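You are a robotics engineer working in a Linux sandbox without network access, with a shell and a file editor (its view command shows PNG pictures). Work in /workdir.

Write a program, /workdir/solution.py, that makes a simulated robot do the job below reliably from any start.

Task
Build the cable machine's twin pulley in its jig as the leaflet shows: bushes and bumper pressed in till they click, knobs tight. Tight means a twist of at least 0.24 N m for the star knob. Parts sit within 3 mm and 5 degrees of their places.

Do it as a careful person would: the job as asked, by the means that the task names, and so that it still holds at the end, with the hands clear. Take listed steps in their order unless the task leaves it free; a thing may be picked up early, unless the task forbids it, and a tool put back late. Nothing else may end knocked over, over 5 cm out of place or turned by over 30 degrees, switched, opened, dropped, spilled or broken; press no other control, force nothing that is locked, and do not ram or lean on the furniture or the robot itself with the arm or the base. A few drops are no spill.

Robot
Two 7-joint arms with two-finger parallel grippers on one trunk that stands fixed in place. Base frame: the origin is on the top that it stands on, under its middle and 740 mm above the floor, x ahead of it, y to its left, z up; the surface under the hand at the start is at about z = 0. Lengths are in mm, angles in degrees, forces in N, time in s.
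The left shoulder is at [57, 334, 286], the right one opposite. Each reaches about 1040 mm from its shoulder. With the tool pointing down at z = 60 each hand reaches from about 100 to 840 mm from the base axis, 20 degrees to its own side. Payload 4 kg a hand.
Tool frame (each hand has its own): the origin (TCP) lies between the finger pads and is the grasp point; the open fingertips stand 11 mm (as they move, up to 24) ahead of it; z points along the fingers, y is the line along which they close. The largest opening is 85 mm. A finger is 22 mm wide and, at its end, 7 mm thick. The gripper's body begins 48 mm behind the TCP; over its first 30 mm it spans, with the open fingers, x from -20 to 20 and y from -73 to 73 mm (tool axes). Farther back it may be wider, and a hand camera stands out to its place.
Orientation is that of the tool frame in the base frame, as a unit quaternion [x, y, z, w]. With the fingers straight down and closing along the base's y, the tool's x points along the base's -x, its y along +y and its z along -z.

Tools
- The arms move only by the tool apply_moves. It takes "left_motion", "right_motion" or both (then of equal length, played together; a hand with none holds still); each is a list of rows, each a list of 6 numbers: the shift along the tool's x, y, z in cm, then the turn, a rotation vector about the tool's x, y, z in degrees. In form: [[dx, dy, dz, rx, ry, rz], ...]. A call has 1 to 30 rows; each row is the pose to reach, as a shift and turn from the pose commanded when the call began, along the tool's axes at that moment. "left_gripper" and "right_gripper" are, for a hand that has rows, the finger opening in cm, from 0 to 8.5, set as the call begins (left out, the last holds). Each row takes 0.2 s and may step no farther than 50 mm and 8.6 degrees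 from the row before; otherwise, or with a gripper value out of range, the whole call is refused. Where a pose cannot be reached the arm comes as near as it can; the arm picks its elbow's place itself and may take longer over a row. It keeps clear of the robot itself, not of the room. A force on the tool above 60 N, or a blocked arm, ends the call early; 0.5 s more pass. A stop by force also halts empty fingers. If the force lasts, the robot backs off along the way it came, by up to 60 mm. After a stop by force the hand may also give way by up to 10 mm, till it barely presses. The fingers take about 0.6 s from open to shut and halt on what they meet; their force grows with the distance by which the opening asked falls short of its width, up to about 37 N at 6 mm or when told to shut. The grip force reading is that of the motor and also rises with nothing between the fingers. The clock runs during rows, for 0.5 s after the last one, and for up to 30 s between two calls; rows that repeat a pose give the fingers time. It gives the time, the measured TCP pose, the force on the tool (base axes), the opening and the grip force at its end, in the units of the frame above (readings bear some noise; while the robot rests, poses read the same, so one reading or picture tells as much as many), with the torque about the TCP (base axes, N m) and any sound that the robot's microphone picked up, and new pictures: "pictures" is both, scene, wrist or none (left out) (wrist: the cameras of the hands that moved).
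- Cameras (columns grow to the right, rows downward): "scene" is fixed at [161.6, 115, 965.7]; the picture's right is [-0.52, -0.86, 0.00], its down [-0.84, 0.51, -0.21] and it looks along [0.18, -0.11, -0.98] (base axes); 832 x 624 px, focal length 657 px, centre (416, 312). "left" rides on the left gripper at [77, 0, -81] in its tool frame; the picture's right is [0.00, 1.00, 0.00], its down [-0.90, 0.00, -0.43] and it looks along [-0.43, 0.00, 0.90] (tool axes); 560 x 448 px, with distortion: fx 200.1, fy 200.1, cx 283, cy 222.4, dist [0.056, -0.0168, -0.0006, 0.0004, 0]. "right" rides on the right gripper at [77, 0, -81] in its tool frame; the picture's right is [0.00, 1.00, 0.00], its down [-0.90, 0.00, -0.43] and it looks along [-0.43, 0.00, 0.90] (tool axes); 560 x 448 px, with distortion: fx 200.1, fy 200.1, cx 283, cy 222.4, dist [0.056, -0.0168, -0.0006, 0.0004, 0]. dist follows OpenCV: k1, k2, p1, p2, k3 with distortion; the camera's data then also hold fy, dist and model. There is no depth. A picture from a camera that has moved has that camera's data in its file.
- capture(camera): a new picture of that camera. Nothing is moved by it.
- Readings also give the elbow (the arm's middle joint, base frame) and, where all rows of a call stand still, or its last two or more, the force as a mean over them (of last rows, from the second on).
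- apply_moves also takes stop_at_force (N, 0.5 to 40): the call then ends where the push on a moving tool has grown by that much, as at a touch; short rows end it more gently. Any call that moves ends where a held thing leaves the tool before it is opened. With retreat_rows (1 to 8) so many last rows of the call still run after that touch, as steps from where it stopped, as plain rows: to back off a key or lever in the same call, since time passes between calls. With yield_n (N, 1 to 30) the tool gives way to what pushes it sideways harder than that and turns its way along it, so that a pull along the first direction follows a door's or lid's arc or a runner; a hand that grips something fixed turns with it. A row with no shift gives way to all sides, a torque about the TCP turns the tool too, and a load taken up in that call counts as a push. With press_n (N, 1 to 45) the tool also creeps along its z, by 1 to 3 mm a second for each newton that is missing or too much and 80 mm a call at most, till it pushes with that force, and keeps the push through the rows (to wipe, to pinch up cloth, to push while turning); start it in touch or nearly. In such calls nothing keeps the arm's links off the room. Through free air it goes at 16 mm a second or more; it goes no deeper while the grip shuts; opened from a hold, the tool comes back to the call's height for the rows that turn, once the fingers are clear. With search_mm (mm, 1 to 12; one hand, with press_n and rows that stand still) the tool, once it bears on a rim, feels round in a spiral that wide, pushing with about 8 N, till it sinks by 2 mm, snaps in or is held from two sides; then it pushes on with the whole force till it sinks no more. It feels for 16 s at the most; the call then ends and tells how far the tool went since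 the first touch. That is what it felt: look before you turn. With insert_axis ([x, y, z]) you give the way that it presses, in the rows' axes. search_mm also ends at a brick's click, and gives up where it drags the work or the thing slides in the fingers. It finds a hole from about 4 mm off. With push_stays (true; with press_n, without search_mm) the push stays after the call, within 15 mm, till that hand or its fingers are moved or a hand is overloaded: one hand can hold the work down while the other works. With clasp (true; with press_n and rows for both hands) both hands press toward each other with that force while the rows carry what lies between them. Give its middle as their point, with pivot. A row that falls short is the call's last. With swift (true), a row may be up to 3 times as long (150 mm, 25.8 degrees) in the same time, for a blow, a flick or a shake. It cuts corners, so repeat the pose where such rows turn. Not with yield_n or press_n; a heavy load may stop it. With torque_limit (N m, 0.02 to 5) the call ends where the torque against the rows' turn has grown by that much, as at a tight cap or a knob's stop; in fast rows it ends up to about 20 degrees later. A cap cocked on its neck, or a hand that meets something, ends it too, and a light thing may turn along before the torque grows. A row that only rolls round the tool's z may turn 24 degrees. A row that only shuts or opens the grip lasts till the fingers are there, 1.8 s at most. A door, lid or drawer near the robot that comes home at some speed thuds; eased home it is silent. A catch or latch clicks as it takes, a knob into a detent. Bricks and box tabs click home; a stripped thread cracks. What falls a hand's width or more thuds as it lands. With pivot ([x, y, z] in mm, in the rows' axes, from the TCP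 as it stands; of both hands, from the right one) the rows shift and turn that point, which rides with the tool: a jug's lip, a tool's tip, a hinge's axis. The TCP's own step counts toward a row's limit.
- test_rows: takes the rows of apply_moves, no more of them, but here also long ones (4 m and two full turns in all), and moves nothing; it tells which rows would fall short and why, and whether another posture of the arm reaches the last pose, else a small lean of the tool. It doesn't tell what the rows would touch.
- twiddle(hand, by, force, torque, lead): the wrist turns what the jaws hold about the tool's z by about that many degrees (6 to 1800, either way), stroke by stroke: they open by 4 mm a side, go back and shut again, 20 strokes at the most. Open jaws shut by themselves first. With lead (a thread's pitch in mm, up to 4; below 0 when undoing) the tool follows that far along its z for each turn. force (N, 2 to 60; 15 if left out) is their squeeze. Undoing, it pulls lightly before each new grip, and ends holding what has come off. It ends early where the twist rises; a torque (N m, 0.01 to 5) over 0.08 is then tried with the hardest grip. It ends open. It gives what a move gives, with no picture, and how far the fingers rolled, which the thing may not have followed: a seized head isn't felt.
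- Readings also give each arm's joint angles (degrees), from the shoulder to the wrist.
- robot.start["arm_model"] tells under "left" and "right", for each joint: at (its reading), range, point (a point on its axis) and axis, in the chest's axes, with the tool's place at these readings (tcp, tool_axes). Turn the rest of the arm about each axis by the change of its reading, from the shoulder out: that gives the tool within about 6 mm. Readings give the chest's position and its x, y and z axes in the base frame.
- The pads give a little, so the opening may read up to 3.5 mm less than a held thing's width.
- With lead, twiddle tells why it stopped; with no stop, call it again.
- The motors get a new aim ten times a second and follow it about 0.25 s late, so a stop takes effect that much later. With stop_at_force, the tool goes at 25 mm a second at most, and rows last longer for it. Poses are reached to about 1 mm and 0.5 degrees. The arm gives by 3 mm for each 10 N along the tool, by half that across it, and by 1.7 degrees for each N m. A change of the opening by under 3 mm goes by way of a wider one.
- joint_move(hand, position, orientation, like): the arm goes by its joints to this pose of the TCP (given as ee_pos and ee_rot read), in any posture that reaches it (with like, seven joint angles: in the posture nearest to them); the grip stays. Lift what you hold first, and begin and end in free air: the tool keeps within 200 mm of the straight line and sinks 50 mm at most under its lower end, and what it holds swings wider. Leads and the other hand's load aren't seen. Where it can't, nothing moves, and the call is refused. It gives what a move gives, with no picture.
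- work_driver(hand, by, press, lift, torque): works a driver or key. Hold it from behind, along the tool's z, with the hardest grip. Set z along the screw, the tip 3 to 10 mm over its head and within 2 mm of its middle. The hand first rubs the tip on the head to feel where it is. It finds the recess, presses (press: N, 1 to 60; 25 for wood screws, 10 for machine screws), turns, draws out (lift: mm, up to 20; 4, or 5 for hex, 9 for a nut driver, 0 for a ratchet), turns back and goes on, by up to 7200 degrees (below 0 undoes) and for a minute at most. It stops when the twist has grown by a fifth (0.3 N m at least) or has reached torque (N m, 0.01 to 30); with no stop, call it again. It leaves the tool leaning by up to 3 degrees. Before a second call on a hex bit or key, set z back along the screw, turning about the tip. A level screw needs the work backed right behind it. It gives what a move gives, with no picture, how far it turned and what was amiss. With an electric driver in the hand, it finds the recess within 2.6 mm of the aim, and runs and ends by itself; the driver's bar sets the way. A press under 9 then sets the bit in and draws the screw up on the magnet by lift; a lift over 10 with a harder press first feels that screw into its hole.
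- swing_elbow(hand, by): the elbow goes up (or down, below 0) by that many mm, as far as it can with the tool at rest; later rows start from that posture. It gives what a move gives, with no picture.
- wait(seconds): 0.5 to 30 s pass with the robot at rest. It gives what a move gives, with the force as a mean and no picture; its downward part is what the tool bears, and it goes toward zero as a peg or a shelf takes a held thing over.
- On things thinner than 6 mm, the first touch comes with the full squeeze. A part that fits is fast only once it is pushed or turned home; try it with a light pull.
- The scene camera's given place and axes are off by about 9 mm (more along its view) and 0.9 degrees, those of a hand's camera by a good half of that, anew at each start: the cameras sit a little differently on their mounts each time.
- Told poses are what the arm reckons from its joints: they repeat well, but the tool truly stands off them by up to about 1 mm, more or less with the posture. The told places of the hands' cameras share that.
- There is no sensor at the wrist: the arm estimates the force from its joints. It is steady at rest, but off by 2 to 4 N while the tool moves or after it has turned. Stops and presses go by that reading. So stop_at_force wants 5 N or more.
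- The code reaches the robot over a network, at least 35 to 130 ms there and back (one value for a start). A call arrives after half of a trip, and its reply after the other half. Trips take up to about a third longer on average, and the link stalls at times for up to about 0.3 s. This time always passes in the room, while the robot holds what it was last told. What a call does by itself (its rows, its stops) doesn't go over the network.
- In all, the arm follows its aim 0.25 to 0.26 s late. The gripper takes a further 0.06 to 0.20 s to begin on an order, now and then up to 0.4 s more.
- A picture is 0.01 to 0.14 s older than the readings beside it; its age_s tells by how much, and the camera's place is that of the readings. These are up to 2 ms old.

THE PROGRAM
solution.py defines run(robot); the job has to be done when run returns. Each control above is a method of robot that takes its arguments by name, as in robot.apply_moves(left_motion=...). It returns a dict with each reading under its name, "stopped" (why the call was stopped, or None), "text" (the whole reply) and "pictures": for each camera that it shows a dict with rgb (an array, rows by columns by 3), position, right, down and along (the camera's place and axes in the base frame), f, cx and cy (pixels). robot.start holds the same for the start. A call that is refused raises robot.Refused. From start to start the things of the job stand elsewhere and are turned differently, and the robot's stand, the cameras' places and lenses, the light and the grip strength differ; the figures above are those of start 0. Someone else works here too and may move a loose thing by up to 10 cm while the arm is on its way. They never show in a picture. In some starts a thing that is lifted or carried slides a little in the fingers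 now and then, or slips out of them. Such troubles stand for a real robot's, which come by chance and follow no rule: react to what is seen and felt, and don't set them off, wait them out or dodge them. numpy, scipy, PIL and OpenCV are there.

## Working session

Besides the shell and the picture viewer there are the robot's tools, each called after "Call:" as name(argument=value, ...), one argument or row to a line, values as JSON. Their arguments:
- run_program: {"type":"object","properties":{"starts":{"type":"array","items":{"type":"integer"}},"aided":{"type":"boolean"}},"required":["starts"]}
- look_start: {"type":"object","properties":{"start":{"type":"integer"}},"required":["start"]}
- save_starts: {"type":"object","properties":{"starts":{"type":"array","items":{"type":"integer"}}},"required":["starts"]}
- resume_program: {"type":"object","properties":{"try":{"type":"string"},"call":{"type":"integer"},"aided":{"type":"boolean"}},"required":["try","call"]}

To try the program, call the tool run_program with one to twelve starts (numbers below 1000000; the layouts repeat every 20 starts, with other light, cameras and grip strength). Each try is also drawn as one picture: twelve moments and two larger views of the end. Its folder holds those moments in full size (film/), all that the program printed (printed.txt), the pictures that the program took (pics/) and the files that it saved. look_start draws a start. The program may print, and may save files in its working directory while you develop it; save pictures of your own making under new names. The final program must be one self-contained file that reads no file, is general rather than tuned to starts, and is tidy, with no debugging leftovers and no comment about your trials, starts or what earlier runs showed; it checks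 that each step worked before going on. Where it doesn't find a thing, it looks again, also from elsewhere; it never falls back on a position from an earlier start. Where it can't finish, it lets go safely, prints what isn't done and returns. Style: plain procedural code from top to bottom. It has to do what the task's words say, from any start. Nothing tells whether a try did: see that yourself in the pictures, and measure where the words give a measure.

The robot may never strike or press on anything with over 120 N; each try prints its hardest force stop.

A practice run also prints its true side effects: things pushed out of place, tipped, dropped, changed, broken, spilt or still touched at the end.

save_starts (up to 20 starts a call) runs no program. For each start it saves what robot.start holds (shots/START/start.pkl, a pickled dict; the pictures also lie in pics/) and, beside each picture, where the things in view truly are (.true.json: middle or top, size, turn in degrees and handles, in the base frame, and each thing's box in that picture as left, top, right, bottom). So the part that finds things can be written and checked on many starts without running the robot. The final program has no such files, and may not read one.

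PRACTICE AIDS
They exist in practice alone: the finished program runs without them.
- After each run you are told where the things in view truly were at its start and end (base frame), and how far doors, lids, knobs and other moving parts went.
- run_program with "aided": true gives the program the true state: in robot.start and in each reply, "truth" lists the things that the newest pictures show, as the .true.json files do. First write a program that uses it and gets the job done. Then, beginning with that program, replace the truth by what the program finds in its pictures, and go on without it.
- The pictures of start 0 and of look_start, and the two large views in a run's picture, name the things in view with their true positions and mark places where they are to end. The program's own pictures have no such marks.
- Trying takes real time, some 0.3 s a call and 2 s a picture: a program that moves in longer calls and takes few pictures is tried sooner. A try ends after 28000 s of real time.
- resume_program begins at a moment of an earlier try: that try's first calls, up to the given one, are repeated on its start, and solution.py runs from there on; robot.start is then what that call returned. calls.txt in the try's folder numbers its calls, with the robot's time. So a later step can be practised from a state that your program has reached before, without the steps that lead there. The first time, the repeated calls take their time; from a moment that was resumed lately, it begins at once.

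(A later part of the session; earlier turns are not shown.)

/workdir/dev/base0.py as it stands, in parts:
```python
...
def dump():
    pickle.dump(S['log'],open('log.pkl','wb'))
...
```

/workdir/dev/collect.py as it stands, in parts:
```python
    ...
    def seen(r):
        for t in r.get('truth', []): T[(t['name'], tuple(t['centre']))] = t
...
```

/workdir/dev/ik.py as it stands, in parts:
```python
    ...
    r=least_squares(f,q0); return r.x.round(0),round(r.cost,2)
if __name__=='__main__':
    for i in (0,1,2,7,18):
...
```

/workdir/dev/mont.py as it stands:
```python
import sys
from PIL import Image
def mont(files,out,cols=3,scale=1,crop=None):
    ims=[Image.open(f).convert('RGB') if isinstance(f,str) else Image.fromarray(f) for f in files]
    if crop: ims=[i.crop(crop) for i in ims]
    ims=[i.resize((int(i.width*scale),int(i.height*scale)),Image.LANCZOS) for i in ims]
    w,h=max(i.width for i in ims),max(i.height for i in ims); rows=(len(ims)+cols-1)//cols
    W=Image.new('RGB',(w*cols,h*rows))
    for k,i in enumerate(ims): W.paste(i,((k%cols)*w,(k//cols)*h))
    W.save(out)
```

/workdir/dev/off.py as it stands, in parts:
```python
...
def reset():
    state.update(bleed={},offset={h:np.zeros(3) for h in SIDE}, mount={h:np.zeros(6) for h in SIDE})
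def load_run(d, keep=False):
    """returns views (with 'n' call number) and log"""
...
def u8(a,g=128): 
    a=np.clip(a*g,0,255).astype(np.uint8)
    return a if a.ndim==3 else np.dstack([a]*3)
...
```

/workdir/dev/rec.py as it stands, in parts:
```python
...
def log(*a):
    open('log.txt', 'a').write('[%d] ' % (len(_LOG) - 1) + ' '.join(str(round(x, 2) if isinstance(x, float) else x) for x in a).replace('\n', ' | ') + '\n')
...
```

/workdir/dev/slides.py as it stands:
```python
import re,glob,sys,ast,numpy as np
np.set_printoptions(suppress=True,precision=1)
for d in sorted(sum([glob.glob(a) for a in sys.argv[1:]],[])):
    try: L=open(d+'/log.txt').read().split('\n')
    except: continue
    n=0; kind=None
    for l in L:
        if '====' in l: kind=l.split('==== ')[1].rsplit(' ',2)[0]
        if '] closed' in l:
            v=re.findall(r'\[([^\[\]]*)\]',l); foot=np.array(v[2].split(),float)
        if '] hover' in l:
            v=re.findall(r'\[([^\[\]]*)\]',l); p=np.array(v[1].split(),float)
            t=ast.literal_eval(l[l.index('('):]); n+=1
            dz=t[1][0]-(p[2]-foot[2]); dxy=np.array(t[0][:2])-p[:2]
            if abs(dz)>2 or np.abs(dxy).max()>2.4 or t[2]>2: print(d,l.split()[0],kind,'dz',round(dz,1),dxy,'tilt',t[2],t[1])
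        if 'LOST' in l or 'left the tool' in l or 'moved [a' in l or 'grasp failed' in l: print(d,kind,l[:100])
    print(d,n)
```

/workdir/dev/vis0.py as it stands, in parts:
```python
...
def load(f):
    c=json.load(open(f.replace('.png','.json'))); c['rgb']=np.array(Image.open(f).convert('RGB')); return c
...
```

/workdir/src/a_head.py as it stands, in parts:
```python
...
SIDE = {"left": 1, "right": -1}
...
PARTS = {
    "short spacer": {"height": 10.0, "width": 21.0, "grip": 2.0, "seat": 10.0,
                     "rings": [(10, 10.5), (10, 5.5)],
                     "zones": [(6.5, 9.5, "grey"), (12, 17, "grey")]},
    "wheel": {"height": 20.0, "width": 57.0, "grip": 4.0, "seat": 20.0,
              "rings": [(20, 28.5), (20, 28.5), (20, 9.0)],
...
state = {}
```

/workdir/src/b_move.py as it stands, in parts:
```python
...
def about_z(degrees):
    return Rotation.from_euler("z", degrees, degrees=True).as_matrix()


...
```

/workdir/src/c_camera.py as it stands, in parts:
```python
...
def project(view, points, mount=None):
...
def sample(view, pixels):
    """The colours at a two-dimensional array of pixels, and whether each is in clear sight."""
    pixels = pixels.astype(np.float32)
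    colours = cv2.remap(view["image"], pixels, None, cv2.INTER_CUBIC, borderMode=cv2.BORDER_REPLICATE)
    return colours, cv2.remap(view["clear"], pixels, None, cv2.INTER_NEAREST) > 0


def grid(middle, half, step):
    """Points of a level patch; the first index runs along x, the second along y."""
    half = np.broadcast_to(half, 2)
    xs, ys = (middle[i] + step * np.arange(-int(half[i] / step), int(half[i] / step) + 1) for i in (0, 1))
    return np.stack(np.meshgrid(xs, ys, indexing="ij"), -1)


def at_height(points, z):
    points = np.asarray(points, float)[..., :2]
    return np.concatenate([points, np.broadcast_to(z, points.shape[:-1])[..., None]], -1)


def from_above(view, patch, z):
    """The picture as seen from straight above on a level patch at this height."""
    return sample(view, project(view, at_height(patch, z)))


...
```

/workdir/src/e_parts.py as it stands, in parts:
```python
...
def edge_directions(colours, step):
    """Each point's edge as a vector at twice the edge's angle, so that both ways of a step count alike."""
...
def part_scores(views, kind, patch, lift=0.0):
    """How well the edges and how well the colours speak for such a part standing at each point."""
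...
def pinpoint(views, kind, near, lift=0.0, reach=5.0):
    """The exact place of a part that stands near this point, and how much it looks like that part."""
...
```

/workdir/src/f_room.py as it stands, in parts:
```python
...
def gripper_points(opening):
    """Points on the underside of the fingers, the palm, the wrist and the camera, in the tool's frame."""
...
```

View /workdir/v/a.png

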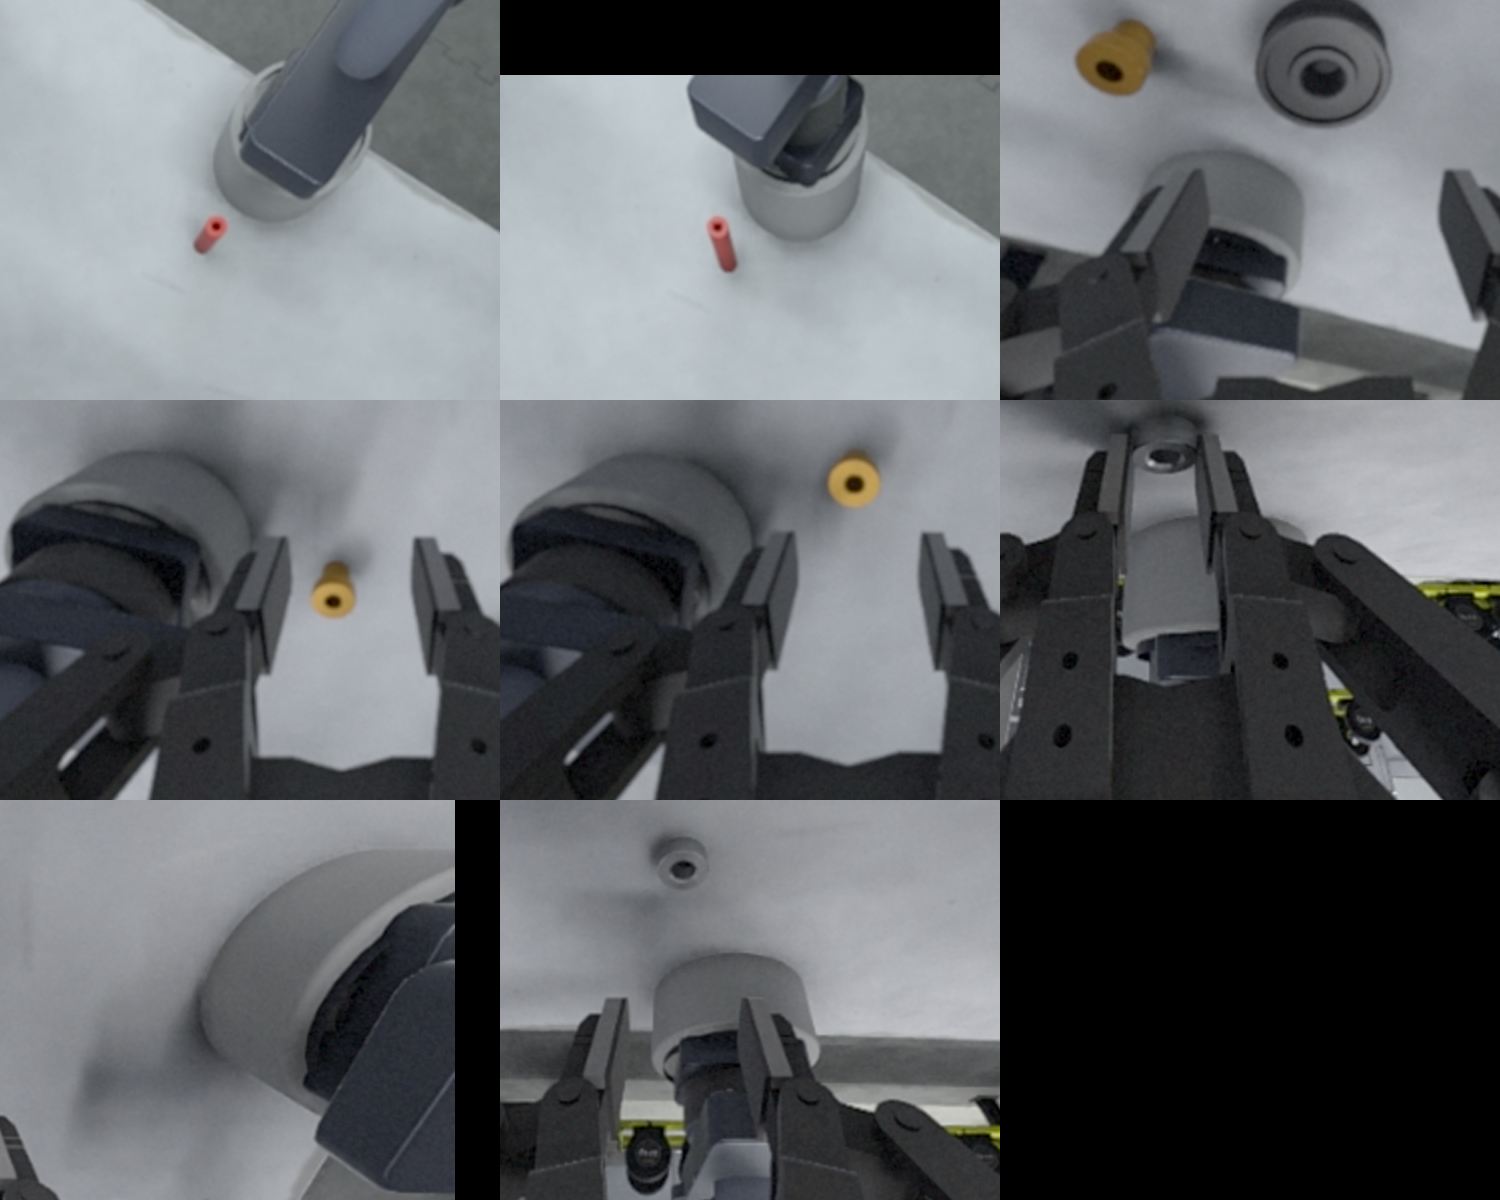

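```bash
cd /workdir && python3 - <<'EOF'
exec(open('dev/off.py').read())
ims=[]
import pickle
keep=[]
for d,ns in (('runs/014_start7',(9,18)),('runs/014_start6',(99,)),('runs/014_start12',(92,))):
    V,L=load_run(d); S=pickle.load(open(d+'/state.pkl','rb')); state['mount']=S['mount']
    for v in V:
        if v['i'] in ns:
            im=np.clip((v['rgb']/255.)**0.6*255,0,255).astype(np.uint8)
            im=cv2.resize(im,None,fx=3,fy=3,interpolation=cv2.INTER_CUBIC)
            def line(P,c):
                cv2.polylines(im,[((project(v,np.array(P,float))+0.5)*3).astype(np.int32)],True,c,1)
            a=np.linspace(0,2*np.pi,40)
            line(np.c_[50*np.cos(a),50*np.sin(a),0*a],(255,0,0)); line(np.c_[50*np.cos(a),50*np.sin(a),0*a+55],(255,0,0))
            line([[0,-28,110],[88,-28,110],[88,28,110],[0,28,110]],(0,255,0))
            p=project(v,np.array([[50,0,80.]]))[0]
            x,y=(p*3).astype(int); im=cv2.copyMakeBorder(im,400,400,400,400,0)
            ims.append(im[y+400-300:y+400+300,x+400-350:x+400+350]); print(v['i'],x-350,y-300)
mont(ims,'v/a.png',2)
EOF
```

```text
9 778 53
18 411 -214
99 1249 362
92 339 615
```

View /workdir/v/a.png

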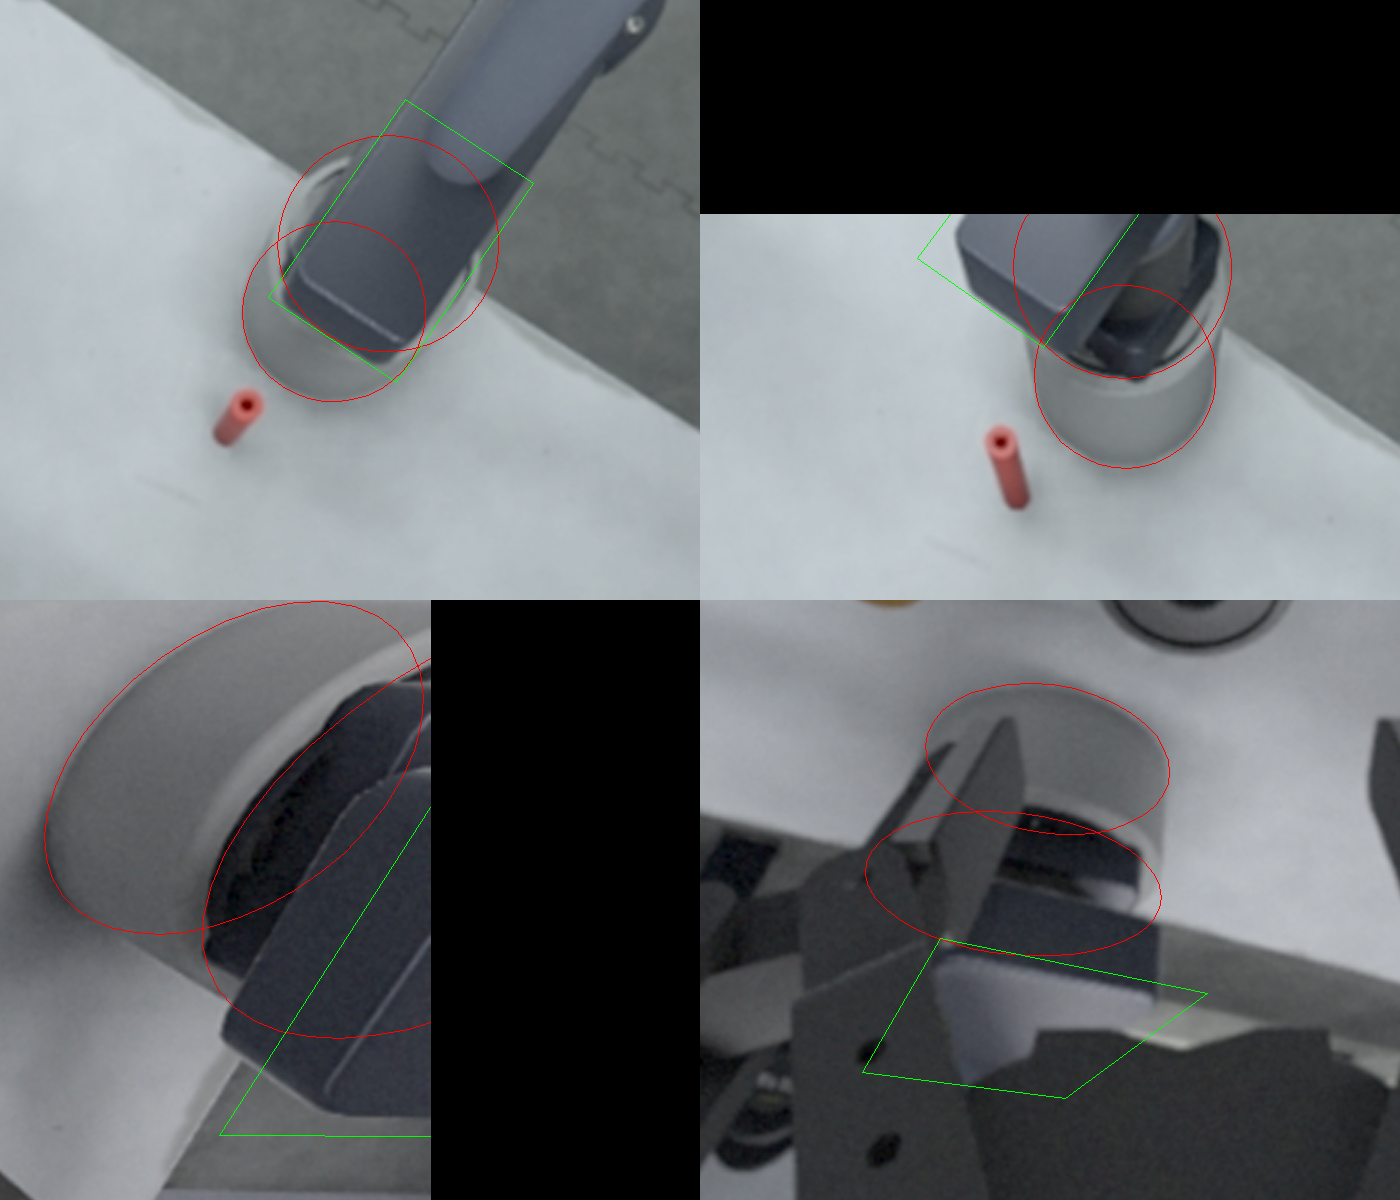

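```bash
cd /workdir && python3 - <<'EOF'
exec(open('dev/off.py').read())
import pickle
W={}
for d,ns in (('runs/014_start7',(9,18)),('runs/014_start6',(99,)),('runs/014_start12',(92,))):
    V,L=load_run(d); S=pickle.load(open(d+'/state.pkl','rb'))
    for v in V:
        if v['i'] in ns: W[v['i']]=(v,S['mount'][v['hand']])
off={9:(778,53),18:(411,-214),99:(1249,362),92:(339,615)}
def tri(obs):
    f=lambda P: np.concatenate([project(W[n][0],P[None],W[n][1])[0]-((np.array(p)+off[n])/3-0.5) for n,p in obs.items()])
    r=least_squares(f,[70,0,100.]); print(r.x,r.fun)
tri({9:(299,272),18:(258,235),92:(452,400),99:(325,490)})
tri({9:(402,345),18:(360,315),92:(238,365)})
tri({9:(283,300),18:(268,280),92:(460,325),99:(222,440)})
tri({9:(388,363),18:(350,350)})
EOF
python3 - <<'EOF'
import json,glob,numpy as np
# nearest things to the mast, all layouts
out=[]
for d in sorted(glob.glob('/workdir/shots/*')):
    T={}
    for f in glob.glob(d+'/pics/*.true.json'):
        j=json.load(open(f)); j=j if isinstance(j,list) else j.get('things',j)
        for t in j: T[(t['name'],tuple(t['centre']))]=t
    for (n,c),t in T.items():
        if np.hypot(c[0],c[1])<170: out.append((d.split('/')[-1],n,c))
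print(out)
EOF
```

```text
[102.67  -2.66 125.88] [  7.78  24.96  -7.08  16.96 -12.27  13.08   5.68 -14.48]
[ 74.15  24.96 108.99] [ 2.59  0.87 -0.3  -0.13  1.29 -0.21]
[104.68  -2.09 115.14] [  8.17  22.53  -7.67  14.35 -11.92  13.43   4.04 -14.48]
[78.31 23.32 99.38] [-0.85  1.29  0.9  -1.26]
[('1', 'pulley wheel', (168.0, 14.0, 10.0)), ('1', 'cable guard', (99.0, -23.0, 20.0)), ('11', 'pulley wheel', (157.0, -10.0, 10.0)), ('12', 'pulley wheel', (127.0, -3.0, 10.0)), ('12', 'brass bush', (95.0, 74.0, 14.0)), ('15', 'long spacer', (62.0, 73.0, 20.0)), ('15', 'brass bush', (128.0, 20.0, 14.0)), ('16', 'pulley wheel', (84.0, -123.0, 10.0)), ('18', 'short spacer', (128.0, -63.0, 5.0)), ('18', 'star knob', (11.0, -87.0, 9.0)), ('18', 'star knob', (149.0, 15.0, 9.0)), ('19', 'long spacer', (148.0, -16.0, 20.0)), ('2', 'star knob', (136.0, -80.0, 9.0)), ('5', 'short spacer', (161.0, -18.0, 5.0)), ('7', 'cable guard', (89.0, -10.0, 20.0)), ('9', 'short spacer', (103.0, -38.0, 5.0)), ('9', 'brass bush', (61.0, 75.0, 14.0))]
```

```bash
cd /workdir && python3 - <<'EOF'
import re,glob,collections,pickle,numpy as np
np.set_printoptions(suppress=True,precision=1,linewidth=200)
S=collections.defaultdict(list)
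for d in sorted(glob.glob('runs/01[04]*')):
    for l in open(d+'/log.txt'):
        m=re.match(r'\[\d+\] look ([a-z ]+) \[.*\] ([\d.]+)$',l.strip())
        if m: S[m[1]].append(float(m[2]))
for k,v in S.items(): print(k,sorted(v)[:16],len(v))
# leaflet nudge in start 15
L=pickle.load(open('runs/014_start15/log.pkl','rb'))
last=None
for i,(n,k,r,p) in enumerate(L):
    for t in r.get('truth',[]):
        if 'leaflet' in t['name'] and 'pulley' in t['name']:
            c=(t['centre'],t['yaw'])
            if c!=last: print(i,n,t['name'],c); last=c
EOF
python3 - <<'EOF'
import json,glob,numpy as np
out=[]
for d in sorted(glob.glob('/workdir/shots/*')):
    T={}
    for f in glob.glob(d+'/pics/*.true.json'):
        j=json.load(open(f)); j=j if isinstance(j,list) else j.get('things',j)
        for t in j: T[(t['name'],tuple(t['centre']))]=t
    cov=[t for (n,c),t in T.items() if n=='cover plate']
    if not cov: continue
    cov=cov[0]; a=np.radians(cov['yaw']); R=np.array([[np.cos(a),-np.sin(a)],[np.sin(a),np.cos(a)]])
    for (n,c),t in T.items():
        q=np.abs((np.array(c[:2])-cov['centre'][:2])@R)
        if n!='cover plate' and q[0]<160 and q[1]<70: out.append((d.split('/')[-1],n,q.round().tolist()))
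print(out)
EOF
```

```text
short spacer [0.03, 0.51, 0.53, 0.56, 0.57, 0.58, 0.63, 0.64, 0.64, 0.64, 0.65, 0.66, 0.66, 0.68, 0.7, 0.72] 35
wheel [0.57, 0.58, 0.61, 0.61, 0.61, 0.61, 0.61, 0.62, 0.62, 0.62, 0.64, 0.64, 0.64, 0.64, 0.64, 0.64] 36
bush [0.0, 0.0, 0.74, 0.75, 0.76, 0.77, 0.77, 0.78, 0.78, 0.78, 0.79, 0.79, 0.79, 0.79, 0.79, 0.79] 39
long spacer [0.35, 0.55, 0.67, 0.69, 0.69, 0.7, 0.71, 0.74, 0.76, 0.77, 0.78, 0.78, 0.82, 0.83, 0.83, 0.87] 17
guard [0.68, 0.69, 0.7, 0.71, 0.71, 0.72, 0.72, 0.73, 0.73, 0.74, 0.74, 0.74, 0.75, 0.75, 0.75, 0.75] 37
knob [0.14, 0.16, 0.17, 0.18, 0.18, 0.18, 0.2, 0.24, 0.25, 0.25, 0.48, 0.58, 0.71, 0.8, 0.81, 0.84] 42
bumper [0.51, 0.52, 0.52, 0.52, 0.53, 0.55, 0.56, 0.56, 0.57, 0.58, 0.58, 0.59, 0.6, 0.6, 0.6] 15
0 start pulley leaflet ([531.0, -96.0, 133.0], -89.0)
402 apply_moves pulley leaflet ([533.0, -96.0, 133.0], -90.0)
[('0', 'short spacer', [25.0, 52.0]), ('0', 'long spacer', [142.0, 22.0]), ('11', 'short spacer', [19.0, 58.0]), ('12', 'long spacer', [72.0, 57.0]), ('16', 'cable guard', [75.0, 57.0]), ('17', 'cable guard', [133.0, 68.0]), ('18', 'brass bush', [152.0, 45.0]), ('19', 'short spacer', [145.0, 30.0]), ('2', 'cable guard', [26.0, 50.0]), ('2', 'short spacer', [63.0, 54.0]), ('2', 'rubber bumper', [147.0, 12.0]), ('4', 'star knob', [139.0, 22.0]), ('5', 'cable guard', [146.0, 43.0]), ('7', 'short spacer', [14.0, 53.0]), ('7', 'long spacer', [41.0, 60.0]), ('8', 'short spacer', [139.0, 6.0]), ('9', 'short spacer', [104.0, 12.0]), ('9', 'long spacer', [140.0, 51.0])]
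```

```bash
cd /workdir && python3 - <<'EOF'
import pickle,numpy as np
np.set_printoptions(suppress=True,precision=1,linewidth=200)
L=pickle.load(open('runs/014_start15/log.pkl','rb'))
for i in range(396,405):
    n,k,r,p=L[i]
    print(i,n,{a:(len(b) if isinstance(b,list) and 'motion' in a else b) for a,b in k.items()},r.get('left_ee_pos'),r.get('left_elbow'),r.get('right_ee_pos'),r.get('right_elbow'),r.get('stopped'),'truth' in r)
print([ (t['name'],t['centre'],t.get('size')) for t in L[0][2]['truth'] if 'leaf' in t['name']])
EOF
sed -n '/==== knob 46/,$p' runs/014_start15/log.txt | cut -c1-200; ls shots | tr '\n' ' '
```

```text
396 apply_moves {'right_motion': 2} [340.0, 620.1, 364.9] [63.0, 470.0, 683.1] [234.6, 143.4, 71.0] [169.1, -72.0, 600.0] None True
397 apply_moves {'right_motion': 6, 'stop_at_force': 8} [340.0, 620.1, 364.9] [63.0, 470.0, 683.1] [233.6, 143.5, 42.8] [173.8, -57.8, 585.9] None True
398 apply_moves {'right_motion': 2, 'right_gripper': 0.0} [340.0, 620.1, 364.9] [63.0, 470.0, 683.1] [233.8, 143.7, 44.2] [174.2, -58.9, 586.9] None True
399 capture {'camera': 'right'} None None None None None True
400 apply_moves {'right_motion': 4} [340.0, 620.1, 364.8] [63.0, 470.0, 683.1] [233.6, 143.3, 133.3] [160.0, -102.1, 625.0] None True
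401 test_rows {'right_motion': 3} None None None None None True
402 apply_moves {'right_motion': 10} [340.0, 620.0, 364.9] [63.0, 470.0, 683.1] [275.5, -130.7, 108.1] [161.0, -247.9, 686.0] None True
403 capture {'camera': 'right'} None None None None None True
404 apply_moves {'right_motion': 2} [340.0, 620.0, 364.9] [63.0, 470.0, 683.1] [275.8, -130.3, 108.3] [161.0, -247.9, 686.0] None True
[('pulley leaflet', [531.0, -96.0, 133.0], [420.0, 193.0, 265.0]), ('tap leaflet', [465.0, -560.0, 133.0], [420.0, 193.0, 265.0])]
[498] ==== knob 46.0 562.6
[502] plan right [150.  138.5  29.7 -87.1   0. ] 48.0 2
[504] look knob [150.  138.5] [151.3 140.4] 0.85
[511] closed 32.8 [150.9 140.2  29.3 -86.9   0.2] [ 0.1  0.  29.3] (array([151. , 140.1]), 0.8322539329528809) ([150.0, 140.0, 9.0], [0.0, 19.0], 1, -144.0)
[515] hover 32.8 [276.2   6.8 107.1 -89.8  -0. ] ([275.0, 7.0, 87.0], [78.0, 97.0], 1, -147.0)
[519]   lower 62.9 None False [-0.9, -1.4, -0.5] 32.4
[521] ==== bumper 0.0 595.8
[524] plan right [ 316.5 -403.    28.5  -44.9    0. ] 37.0 2
[526] look bumper [ 316.5 -403. ] [ 316.9 -401.5] 0.56
[533] closed 22.0 [ 317.6 -400.6   28.6  -44.5   -0.1] [-0.1 -0.  28.6] (array([ 318.6, -401.4]), 0.022372830659151077) ([318.0, -401.0, 10.0], [0.0, 19.0], 3, -48.0)
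[537] hover 22.0 [277.  -39.  101.3 -90.2   0.2] ([276.0, -40.0, 83.0], [73.0, 92.0], 2, -94.0)
[541]    HEARD heard: snap
[541]   lower 53.9 stopped in row 5 (right hand): the force on the tool changed by as much as was asked; the commanded pose now lies on the row's line, as far along as the tool got True [0.5, -0.6, 0.
[545] after ([276.0, -40.0, 64.0], [55.0, 73.0], 0, -94.0)
0 1 10 11 12 13 14 15 16 17 18 19 2 3 4 5 6 7 8 9 
```

```bash
cd /workdir && python3 - <<'EOF'
import pickle,numpy as np
L=pickle.load(open('runs/014_start15/log.pkl','rb'))
prev=0
for i,(n,k,r,p) in enumerate(L[:404]):
    if p and any(t['name']=='pulley leaflet' for t in r.get('truth',[])): 
        t=[t for t in r['truth'] if t['name']=='pulley leaflet'][0]
        if i>300: print(i,t['centre'],t['yaw'])
EOF
sed -n '/==== guard -91/,/==== knob 46/p' runs/014_start15/log.txt | cut -c1-170 | grep -v lower
```

```text
403 [533.0, -96.0, 133.0] -90.0
[243] ==== guard -91.0 351.4
[310] plan right [ 143.5 -265.3   39.1  -46.8   55. ] 31.5 2
[312] look guard [ 132. -253.] [ 131.8 -253. ] 0.76
[319] closed 15.6 [ 143.2 -265.7   39.   -46.8   54.7] [-22.    0.   36.4] (array([ 130.7, -253.2]), 0.05377843603491783) ([131.0, -254.0, 20.0], [0.0, 39.0], 0, -52.0)
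[390] plan right [234.  144.   44.7 -88.3   0. ] 31.5 2
[392] look guard [234. 144.] [234.7 144. ] 0.76
[399] closed 15.6 [234.6 144.2  45.1 -88.8   0. ] [-0.2  0.  45.1] (array([233.1, 144.7]), 0.0454491563141346) ([233.0, 144.0, 20.0], [0.0, 39.0], 0, -14.0)
[403] hover 15.6 [ 276.3 -130.2  109.   -90.2   -0.2] ([276.0, -130.0, 84.0], [64.0, 103.0], 0, -15.0)
[411] after ([276.0, -131.0, 30.0], [10.0, 49.0], 0, -15.0)
[411] ==== guard 91.0 429.1
[431] plan left [396.  248.   44.7 183.8   0. ] 31.5 2
[433] look guard [396. 248.] [396.2 249. ] 0.77
[440] closed 16.0 [395.9 248.9  44.8 183.8   0. ] [ 0.3  0.  44.8] (array([396.1, 249. ]), 0.042269762605428696) ([396.0, 249.0, 20.0], [0.0, 39.0], 0, 17.0)
[444] hover 16.0 [275.7  50.3 108.6  89.8   0.2] ([276.0, 51.0, 83.0], [64.0, 103.0], 1, -77.0)
[449]   search 9.9 stopped in row 2 (left hand): it sank and bears again, or is held from two sides; the commanded pose is now the measured one False [ -1.8  -0.8 -43.5  
[453] after ([275.0, 51.0, 30.0], [10.0, 49.0], 0, -77.0)
[453] ==== cover 0.0 500.6
[457] cover [386.7 -40.1  90. ] [386.4 -40.9  90. ]
[457] clearance -1.0
[464] closed 52.0 [386.6 -41.2  27.8  89.6  -0.4] [-0.2  0.  15.8] [386.8 -40.3  89.9]
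[468] hover 52.0 [276.1 -42.1  94.2  89.8  -0.2] ([276.0, -41.0, 81.0], [78.0, 84.0], 0, -90.0)
[473]   search 48.3 None False [-0.6  0.9 -5.   0.8 -0.1] 52.0
[477] after ([276.0, -39.0, 52.0], [49.0, 54.0], 0, -89.0)
[477] ==== knob -46.0 541.0
[479] plan left [ 312.  -274.    29.7   90.8    0. ] 48.0 2
[481] look knob [ 312. -274.] [ 312.4 -274.5] 0.71
[488] closed 32.4 [ 312.1 -275.1   29.1   91.     0. ] [-0.6 -0.  29.1] (array([ 312.4, -274. ]), 0.7139022946357727) ([312.0, -274.0, 9.0], [0.0, 18.0], 0, -76.0)
[492] hover 32.4 [276.5 -87.7 108.4  89.8  -0. ] ([276.0, -86.0, 88.0], [79.0, 97.0], 0, -77.0)
[498] ==== knob 46.0 562.6
```

```bash
cd /workdir && cat > dev/near.py <<'EOF'
"""least gap between the gripper model and the true leaflets along all rows of a run"""
exec(open('/workdir/dev/off.py').read())
def gaps(d,show=3):
    L=pickle.load(open(d+'/log.pkl','rb'))
    T=[t for t in L[0][2]['truth'] if 'leaflet' in t['name']]
    out=[];prev=L[0][2]
    for i,(n,k,r,p) in enumerate(L):
        if n=='apply_moves':
            for h in SIDE:
                if h+'_motion' not in k: continue
                P0=np.array(prev[h+'_ee_pos']);R0=Rotation.from_quat(prev[h+'_ee_rot']).as_matrix()
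                G=gripper_points(max(r[h+'_opening'],prev[h+'_opening']))
                for row in k[h+'_motion']:
                    P=P0+R0@np.array(row[:3])*10;R=R0@Rotation.from_rotvec(row[3:],degrees=True).as_matrix()
                    W=P+G@R.T
                    for t in T:
                        q=(W-[*t['centre'][:2],0])@about_z(t['yaw'])
                        a=np.abs(q[:,0])-210; b=(np.abs(q[:,1])-96*(1-q[:,2]/265))*0.94; c=q[:,2]-265
                        g=np.maximum(np.maximum(a,b),c); j=g.argmin()
                        out.append((round(g[j],1),i,h,t['name'],P.round().tolist(),G[j].round().tolist()))
        if 'left_ee_pos' in r: prev=r
    out.sort(); seen=set()
    for o in out:
        if o[1] not in seen and len(seen)<show: seen.add(o[1]); print(d,o)
for a in sys.argv[2:]:
    for d in sorted(glob.glob(a)): gaps(d,int(sys.argv[1]))
EOF
python3 dev/near.py 4 runs/014_start15; python3 dev/near.py 1 'runs/014*'
```

```text
runs/014_start15 (np.float64(7.1), 462, 'left', 'pulley leaflet', [387.0, -40.0, 27.0], [-11.0, -61.0, -31.0])
runs/014_start15 (np.float64(7.3), 463, 'left', 'pulley leaflet', [386.0, -40.0, 27.0], [-11.0, -61.0, -31.0])
runs/014_start15 (np.float64(13.2), 458, 'left', 'pulley leaflet', [387.0, -40.0, 45.0], [-11.0, -61.0, -31.0])
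runs/014_start15 (np.float64(13.2), 459, 'left', 'pulley leaflet', [387.0, -40.0, 45.0], [-11.0, -61.0, -31.0])
runs/014_start10 (np.float64(52.0), 266, 'right', 'pulley leaflet', [486.0, -40.0, 27.0], [-11.0, 61.0, -32.0])
runs/014_start11 (np.float64(10.2), 256, 'right', 'tap leaflet', [453.0, -214.0, 43.0], [-11.0, 47.0, -36.0])
runs/014_start12 (np.float64(34.3), 73, 'left', 'pulley leaflet', [461.0, 141.0, 25.0], [11.0, -49.0, -27.0])
runs/014_start13 (np.float64(29.4), 279, 'left', 'pulley leaflet', [485.0, 60.0, 27.0], [11.0, -61.0, -32.0])
runs/014_start14 (np.float64(23.3), 272, 'right', 'pulley leaflet', [486.0, -40.0, 26.0], [-11.0, 61.0, -32.0])
runs/014_start15 (np.float64(7.1), 462, 'left', 'pulley leaflet', [387.0, -40.0, 27.0], [-11.0, -61.0, -31.0])
runs/014_start16 (np.float64(75.1), 3, 'right', 'tap leaflet', [492.0, -232.0, 325.0], [-11.0, -43.0, 11.0])
runs/014_start2 (np.float64(32.6), 477, 'right', 'pulley leaflet', [396.0, -186.0, 27.0], [-11.0, 49.0, -27.0])
runs/014_start7 (np.float64(32.8), 338, 'right', 'pulley leaflet', [486.0, -139.0, 26.0], [-11.0, 61.0, -31.0])
runs/014_start8 (np.float64(26.8), 72, 'left', 'pulley leaflet', [441.0, 147.0, 26.0], [-11.0, -49.0, -27.0])
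```

```bash
cd /workdir
python3 - <<'EOF'
exec(open('dev/off.py').read())
V,L=load_run('runs/014_start14')
print(L[144][2]['text'][-400:])
for i in (145,146):
    print([t for t in L[i][2]['truth'] if 'bush' in t['name']])
v=[v for v in V if v['i']==145][0]
Image.fromarray(v['rgb']).resize((1120,896),Image.BICUBIC).save('v/a.png')
EOF
```

```text
, -0.002, -0.001]
right_ft_force: [-1.1, 1.9, -0.6]
right_ft_torque: [-0.28, -0.01, -0.08]
right_opening: 0.0
right_finger_force: 26.5
right_joint angles: [-32.1, 40.9, -57.2, 104.4, 40.5, 58.1, 49.0]
right_elbow: [286.1, -481.1, 606.9]
right joints allow a turn about the tool's z of: [320.0, -150.0]
chest position: [0.0, -0.0, 285.8]
chest axes: [[1.0, 0.0, 0.0], [0.0, 1.0, 0.0], [0.0, 0.0, 1.0]]
[{'name': 'brass bush', 'centre': [447.0, 190.0, 14.0], 'size': [25.0, 24.0, 28.0], 'yaw': -74.0, 'tilt': 0, 'foot_top_z': [0.0, 28.0]}, {'name': 'brass bush', 'centre': [461.0, -256.0, 11.0], 'size': [25.0, 24.0, 28.0], 'yaw': -39.0, 'tilt': 79, 'foot_top_z': [-8.0, 30.0]}]
[{'name': 'brass bush', 'centre': [447.0, 190.0, 14.0], 'size': [25.0, 24.0, 28.0], 'yaw': -74.0, 'tilt': 0, 'foot_top_z': [0.0, 28.0]}, {'name': 'brass bush', 'centre': [461.0, -256.0, 11.0], 'size': [25.0, 24.0, 28.0], 'yaw': -39.0, 'tilt': 79, 'foot_top_z': [-8.0, 30.0]}]
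```

View /workdir/v/a.png

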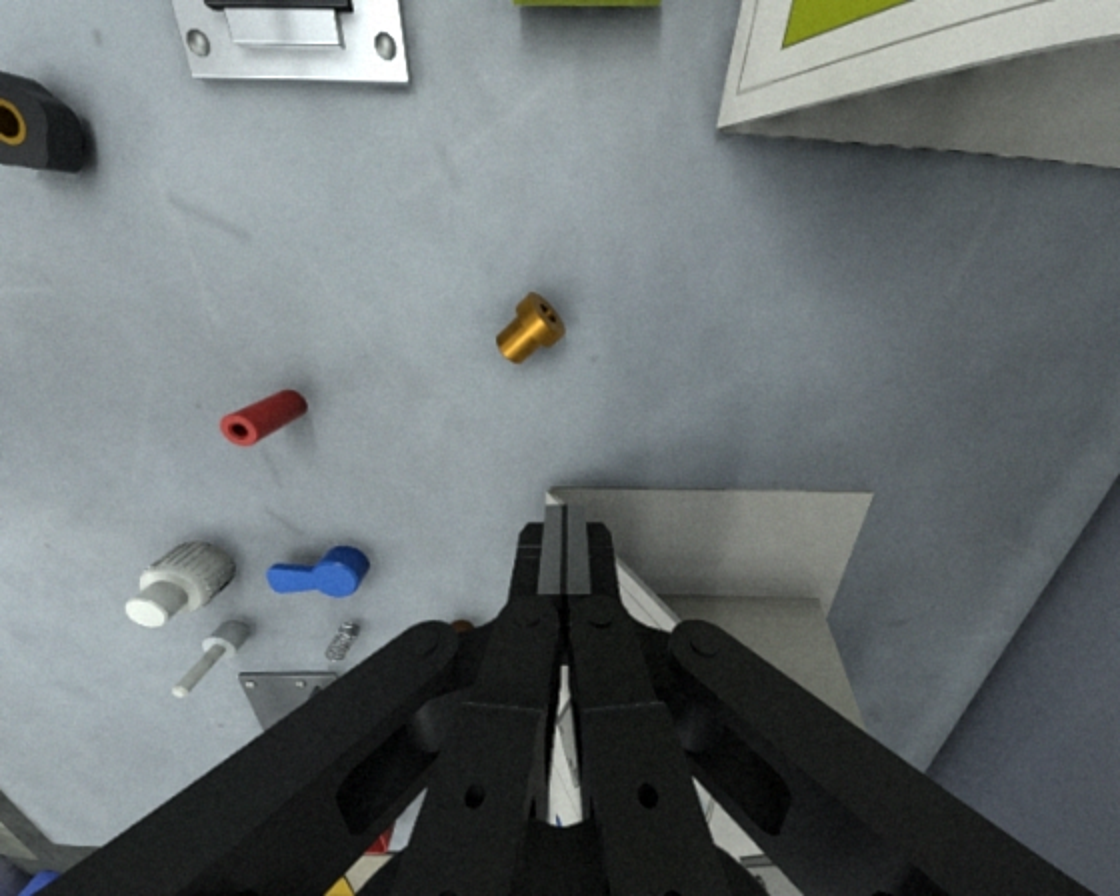

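```bash
cd /workdir && cat > dev/inhand.py <<'EOF'
exec(open('/workdir/dev/off.py').read())
import re,collections
from multiprocessing import Pool
def one(d):
    V,L=load_run(d); S=pickle.load(open(d+'/state.pkl','rb')); state.update(mount=S['mount'],bleed=S['bleed'])
    V={v['i']:v for v in V}; out=[]
    for l in open(d+'/log.txt'):
        if '====' in l: kind=l.split('==== ')[1].rsplit(' ',2)[0]
        if '] closed' in l: a=V[int(l[1:l.index(']')])]; foot=np.array(re.findall(r'\[([^\[\]]*)\]',l)[2].split(),float)
        if '] hover' in l and kind!='cover':
            b=V[int(l[1:l.index(']')])]; out.append((d,kind,foot,[{k:v[k] for k in v if k not in('rgb',)} for v in (a,b)],S['mount']))
    return out
if __name__=='__main__':
    with Pool(8) as p: R=sum(p.map(one,sorted(glob.glob('runs/01[04]_*'))),[])
    for r in R:
        for v in r[3]: v['image']=v['image'].astype(np.float16)
    pickle.dump(R,open('/tmp/inhand.pkl','wb')); print(len(R))
EOF
nproc; python3 dev/inhand.py && python3 - <<'EOF'
exec(open('/workdir/dev/off.py').read())
import collections
R=pickle.load(open('/tmp/inhand.pkl','rb')); S=collections.defaultdict(list)
reset()
for d,kind,foot,views,mount in R:
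    state['mount']=mount; res=[]
    for v in views:
        v['image']=v['image'].astype(np.float32); v['clear'][:]=1
        f=v['tool_place']+v['tool_axes']@foot
        p,s=pinpoint([v],kind,f[:2],f[2],12)
        res+= [*(v['tool_axes'].T@(np.r_[p,f[2]]-f))[:2],s]
    S[kind].append(res+[res[3]-res[0]])
    if abs(res[3]-res[0])>1.2: print(d,kind,np.array(res))
for k,v in S.items():
    v=np.array(v); print(k,'med',np.median(v,0),'sd',v.std(0),'min',v[:,[2,5]].min(0))
EOF
```

```text
2
187
runs/010_start4 wheel [ 2.96 -0.64  0.59 10.05 -0.66  0.36]
runs/014_start0 wheel [-0.29  0.18  0.54  3.51  2.19  0.47]
runs/014_start0 wheel [8.21 0.17 0.45 2.09 0.23 0.41]
runs/014_start0 knob [-0.64  0.21  0.88 -3.29  0.38  0.87]
runs/014_start10 short spacer [ 1.2   2.52  0.24 -0.13  0.68  0.72]
runs/014_start10 wheel [0.17 0.54 0.6  8.13 0.19 0.43]
runs/014_start12 short spacer [0.12 1.21 0.61 6.15 0.76 0.07]
runs/014_start12 short spacer [ 2.81 -0.84  0.13  0.18  1.1   0.21]
runs/014_start12 wheel [7.69 0.14 0.46 5.4  0.17 0.38]
runs/014_start12 long spacer [-1.33 -1.04  0.14 -3.04  0.04  0.35]
runs/014_start15 wheel [ 8.17 -0.16  0.43  1.62 -0.44  0.4 ]
runs/014_start7 short spacer [ -4.98 -10.27   0.     0.37   0.35   0.31]
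runs/014_start8 knob [ 1.4  -0.11  0.25 -0.26 -0.05  0.88]
short spacer med [-0.34  0.15  0.33 -0.22  0.4   0.37 -0.  ] sd [1.16 1.95 0.19 1.3  0.53 0.19 1.54] min [0.   0.07]
wheel med [ 0.5   0.12  0.59  0.8   0.02  0.47 -0.06] sd [2.59 0.45 0.08 2.57 0.69 0.08 2.61] min [0.43 0.36]
bush med [ 0.01  0.11  0.77 -0.14  0.03  0.81 -0.13] sd [0.4  0.45 0.04 0.48 0.5  0.06 0.26] min [0.71 0.68]
long spacer med [-0.31 -0.1   0.43 -0.55 -0.    0.45  0.04] sd [0.6  0.79 0.2  0.84 0.55 0.11 0.66] min [0.14 0.31]
guard med [ 0.04  0.23  0.58  0.02  0.08  0.59 -0.03] sd [0.57 0.59 0.07 0.63 0.57 0.06 0.46] min [0.43 0.44]
knob med [-0.56  0.24  0.87 -0.6   0.09  0.88 -0.12] sd [0.6  0.36 0.14 0.72 0.34 0.04 0.58] min [0.25 0.69]
bumper med [-0.72  0.19  0.27 -0.76  0.2   0.15 -0.16] sd [0.59 0.43 0.1  0.63 0.38 0.07 0.26] min [0.13 0.07]
```

```bash
cd /workdir && cat > /tmp/t.py <<'EOF'
exec(open('/workdir/dev/off.py').read())
import collections
R=pickle.load(open('/tmp/inhand.pkl','rb')); S=collections.defaultdict(list)
reset()
def top_face(v,top,radius,slide):
    disc=grid((0,0),radius+2,0.5)
    pts=v['tool_place']+(at_height(disc,slide)+top)@v['tool_axes'].T
    e=edge_directions(sample(v,project(v,pts))[0],0.5)[np.linalg.norm(disc,axis=-1)<radius].ravel()
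    return e/np.linalg.norm(e)
for d,kind,foot,views,mount in R:
    state['mount']=mount
    for v in views: v['image']=v['image'].astype(np.float32)
    top=foot-[0,0,PARTS[kind]['height']]; r=max(r for z,r in PARTS[kind]['rings'] if z==PARTS[kind]['height'])+0.5
    a=top_face(views[0],top,r,0); ss=np.arange(-4,16,0.5)
    c=np.array([a@top_face(views[1],top,r,s) for s in ss])
    s=ss[c.argmax()]; far=c[np.abs(ss-s)>2.5].max()
    S[kind].append((s,c.max(),far,c.max()-far))
    if abs(s)>1 or c.max()-far<0.1: print(d,kind,s,c.max().round(2),far.round(2))
for k,v in S.items():
    v=np.array(v); print(k,'med',np.median(v,0),'min',v.min(0),'max',v.max(0))
EOF
python3 /tmp/t.py
```

```text
runs/014_start0 knob -3.0 0.92 0.56
runs/014_start10 short spacer 11.0 0.25 0.2
runs/014_start10 wheel 8.0 0.56 0.38
runs/014_start11 wheel 0.5 0.49 0.39
runs/014_start6 short spacer 0.0 0.23 0.13
short spacer med [0.   0.56 0.18 0.37] min [-0.5   0.23  0.11  0.04] max [11.    0.8   0.42  0.55]
wheel med [0.   0.71 0.47 0.23] min [-0.5   0.47  0.27  0.1 ] max [8.   0.84 0.59 0.29]
bush med [0.   0.87 0.46 0.4 ] min [-0.5   0.64  0.31  0.24] max [0.5  0.92 0.59 0.48]
long spacer med [0.   0.71 0.29 0.43] min [-1.    0.5   0.16  0.18] max [0.5  0.95 0.51 0.62]
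guard med [0.   0.78 0.27 0.52] min [-1.    0.53  0.22  0.27] max [0.5  0.92 0.37 0.68]
knob med [0.   0.93 0.64 0.29] min [-3.    0.86  0.54  0.22] max [0.5  0.96 0.74 0.36]
bumper med [0.   0.71 0.31 0.36] min [-0.5   0.43  0.15  0.16] max [0.   0.83 0.52 0.59]
```

```bash
cd /workdir && grep -E "look (long spacer|knob|short spacer)" runs/01[04]*/log.txt | awk '$NF<0.57' | grep -v "014_start0.*knob" | cut -c1-120; python3 - <<'EOF'
exec(open('dev/off.py').read())
import re,subprocess
ims=[]
for l in subprocess.getoutput("""grep -E "look (long spacer|knob|short spacer)" runs/01[04]*/log.txt | awk '$NF<0.57 && $NF>0.23' """).split('\n'):
    d=l.split('/log')[0]; n=int(re.search(r'\[(\d+)\]',l)[1]); kind=re.search(r'look ([a-z ]+) \[',l)[1]; p=np.array(re.findall(r'\[([^\]]*)\]',l)[2].split(),float)
    if d=='runs/014_start0' and kind=='knob' and n>310: continue
    V,L=load_run(d); S=pickle.load(open(d+'/state.pkl','rb')); state.update(mount=S['mount'])
    v=[v for v in V if v['i']==n][0]
    patch=grid(p,22,0.4); e,z=part_scores([v],kind,patch); c=len(patch)//2
    print(d,kind,e[c,c],[a[c,c] for a in z])
    ims.append(u8(from_above(v,grid(p,22,0.2),PARTS[kind]['height'])[0]))
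mont(ims,'v/a.png',7)
EOF
```

```text
runs/014_start0/log.txt:[42] look short spacer [436.5 -18. ] [436.5 -17.3] 0.51
runs/014_start11/log.txt:[44] look short spacer [541.5  78. ] [542.4  78. ] 0.56
runs/014_start12/log.txt:[201] look long spacer [379.5 -18.5] [376.6 -18.6] 0.55
runs/014_start13/log.txt:[42] look short spacer [303.  196.6] [304.2 196.6] 0.53
runs/014_start13/log.txt:[298] look knob [289.5 115.6] [291.5 115.7] 0.48
runs/014_start15/log.txt:[205] look long spacer [63. 71.] [62.7 69. ] 0.35
runs/014_start6/log.txt:[74] look short spacer [128.5 129.7] [126.2 125.6] 0.03
runs/014_start0 short spacer 0.5139349 [np.float32(0.9988282), np.float32(0.99985796)]
runs/014_start0 knob 0.85075754 [np.float32(0.99535626), np.float32(0.9855817), np.float32(0.1985065)]
runs/014_start11 short spacer 0.5672223 [np.float32(0.99999994), np.float32(0.99096847)]
runs/014_start12 long spacer 0.5519674 [np.float32(1.0), np.float32(0.9967047)]
runs/014_start13 short spacer 0.5335672 [np.float32(0.9984086), np.float32(0.99108887)]
runs/014_start13 knob 0.9012159 [np.float32(1.0), np.float32(0.6756824), np.float32(0.38152397)]
runs/014_start15 long spacer 0.36186123 [np.float32(0.7827929), np.float32(0.57947)]
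```

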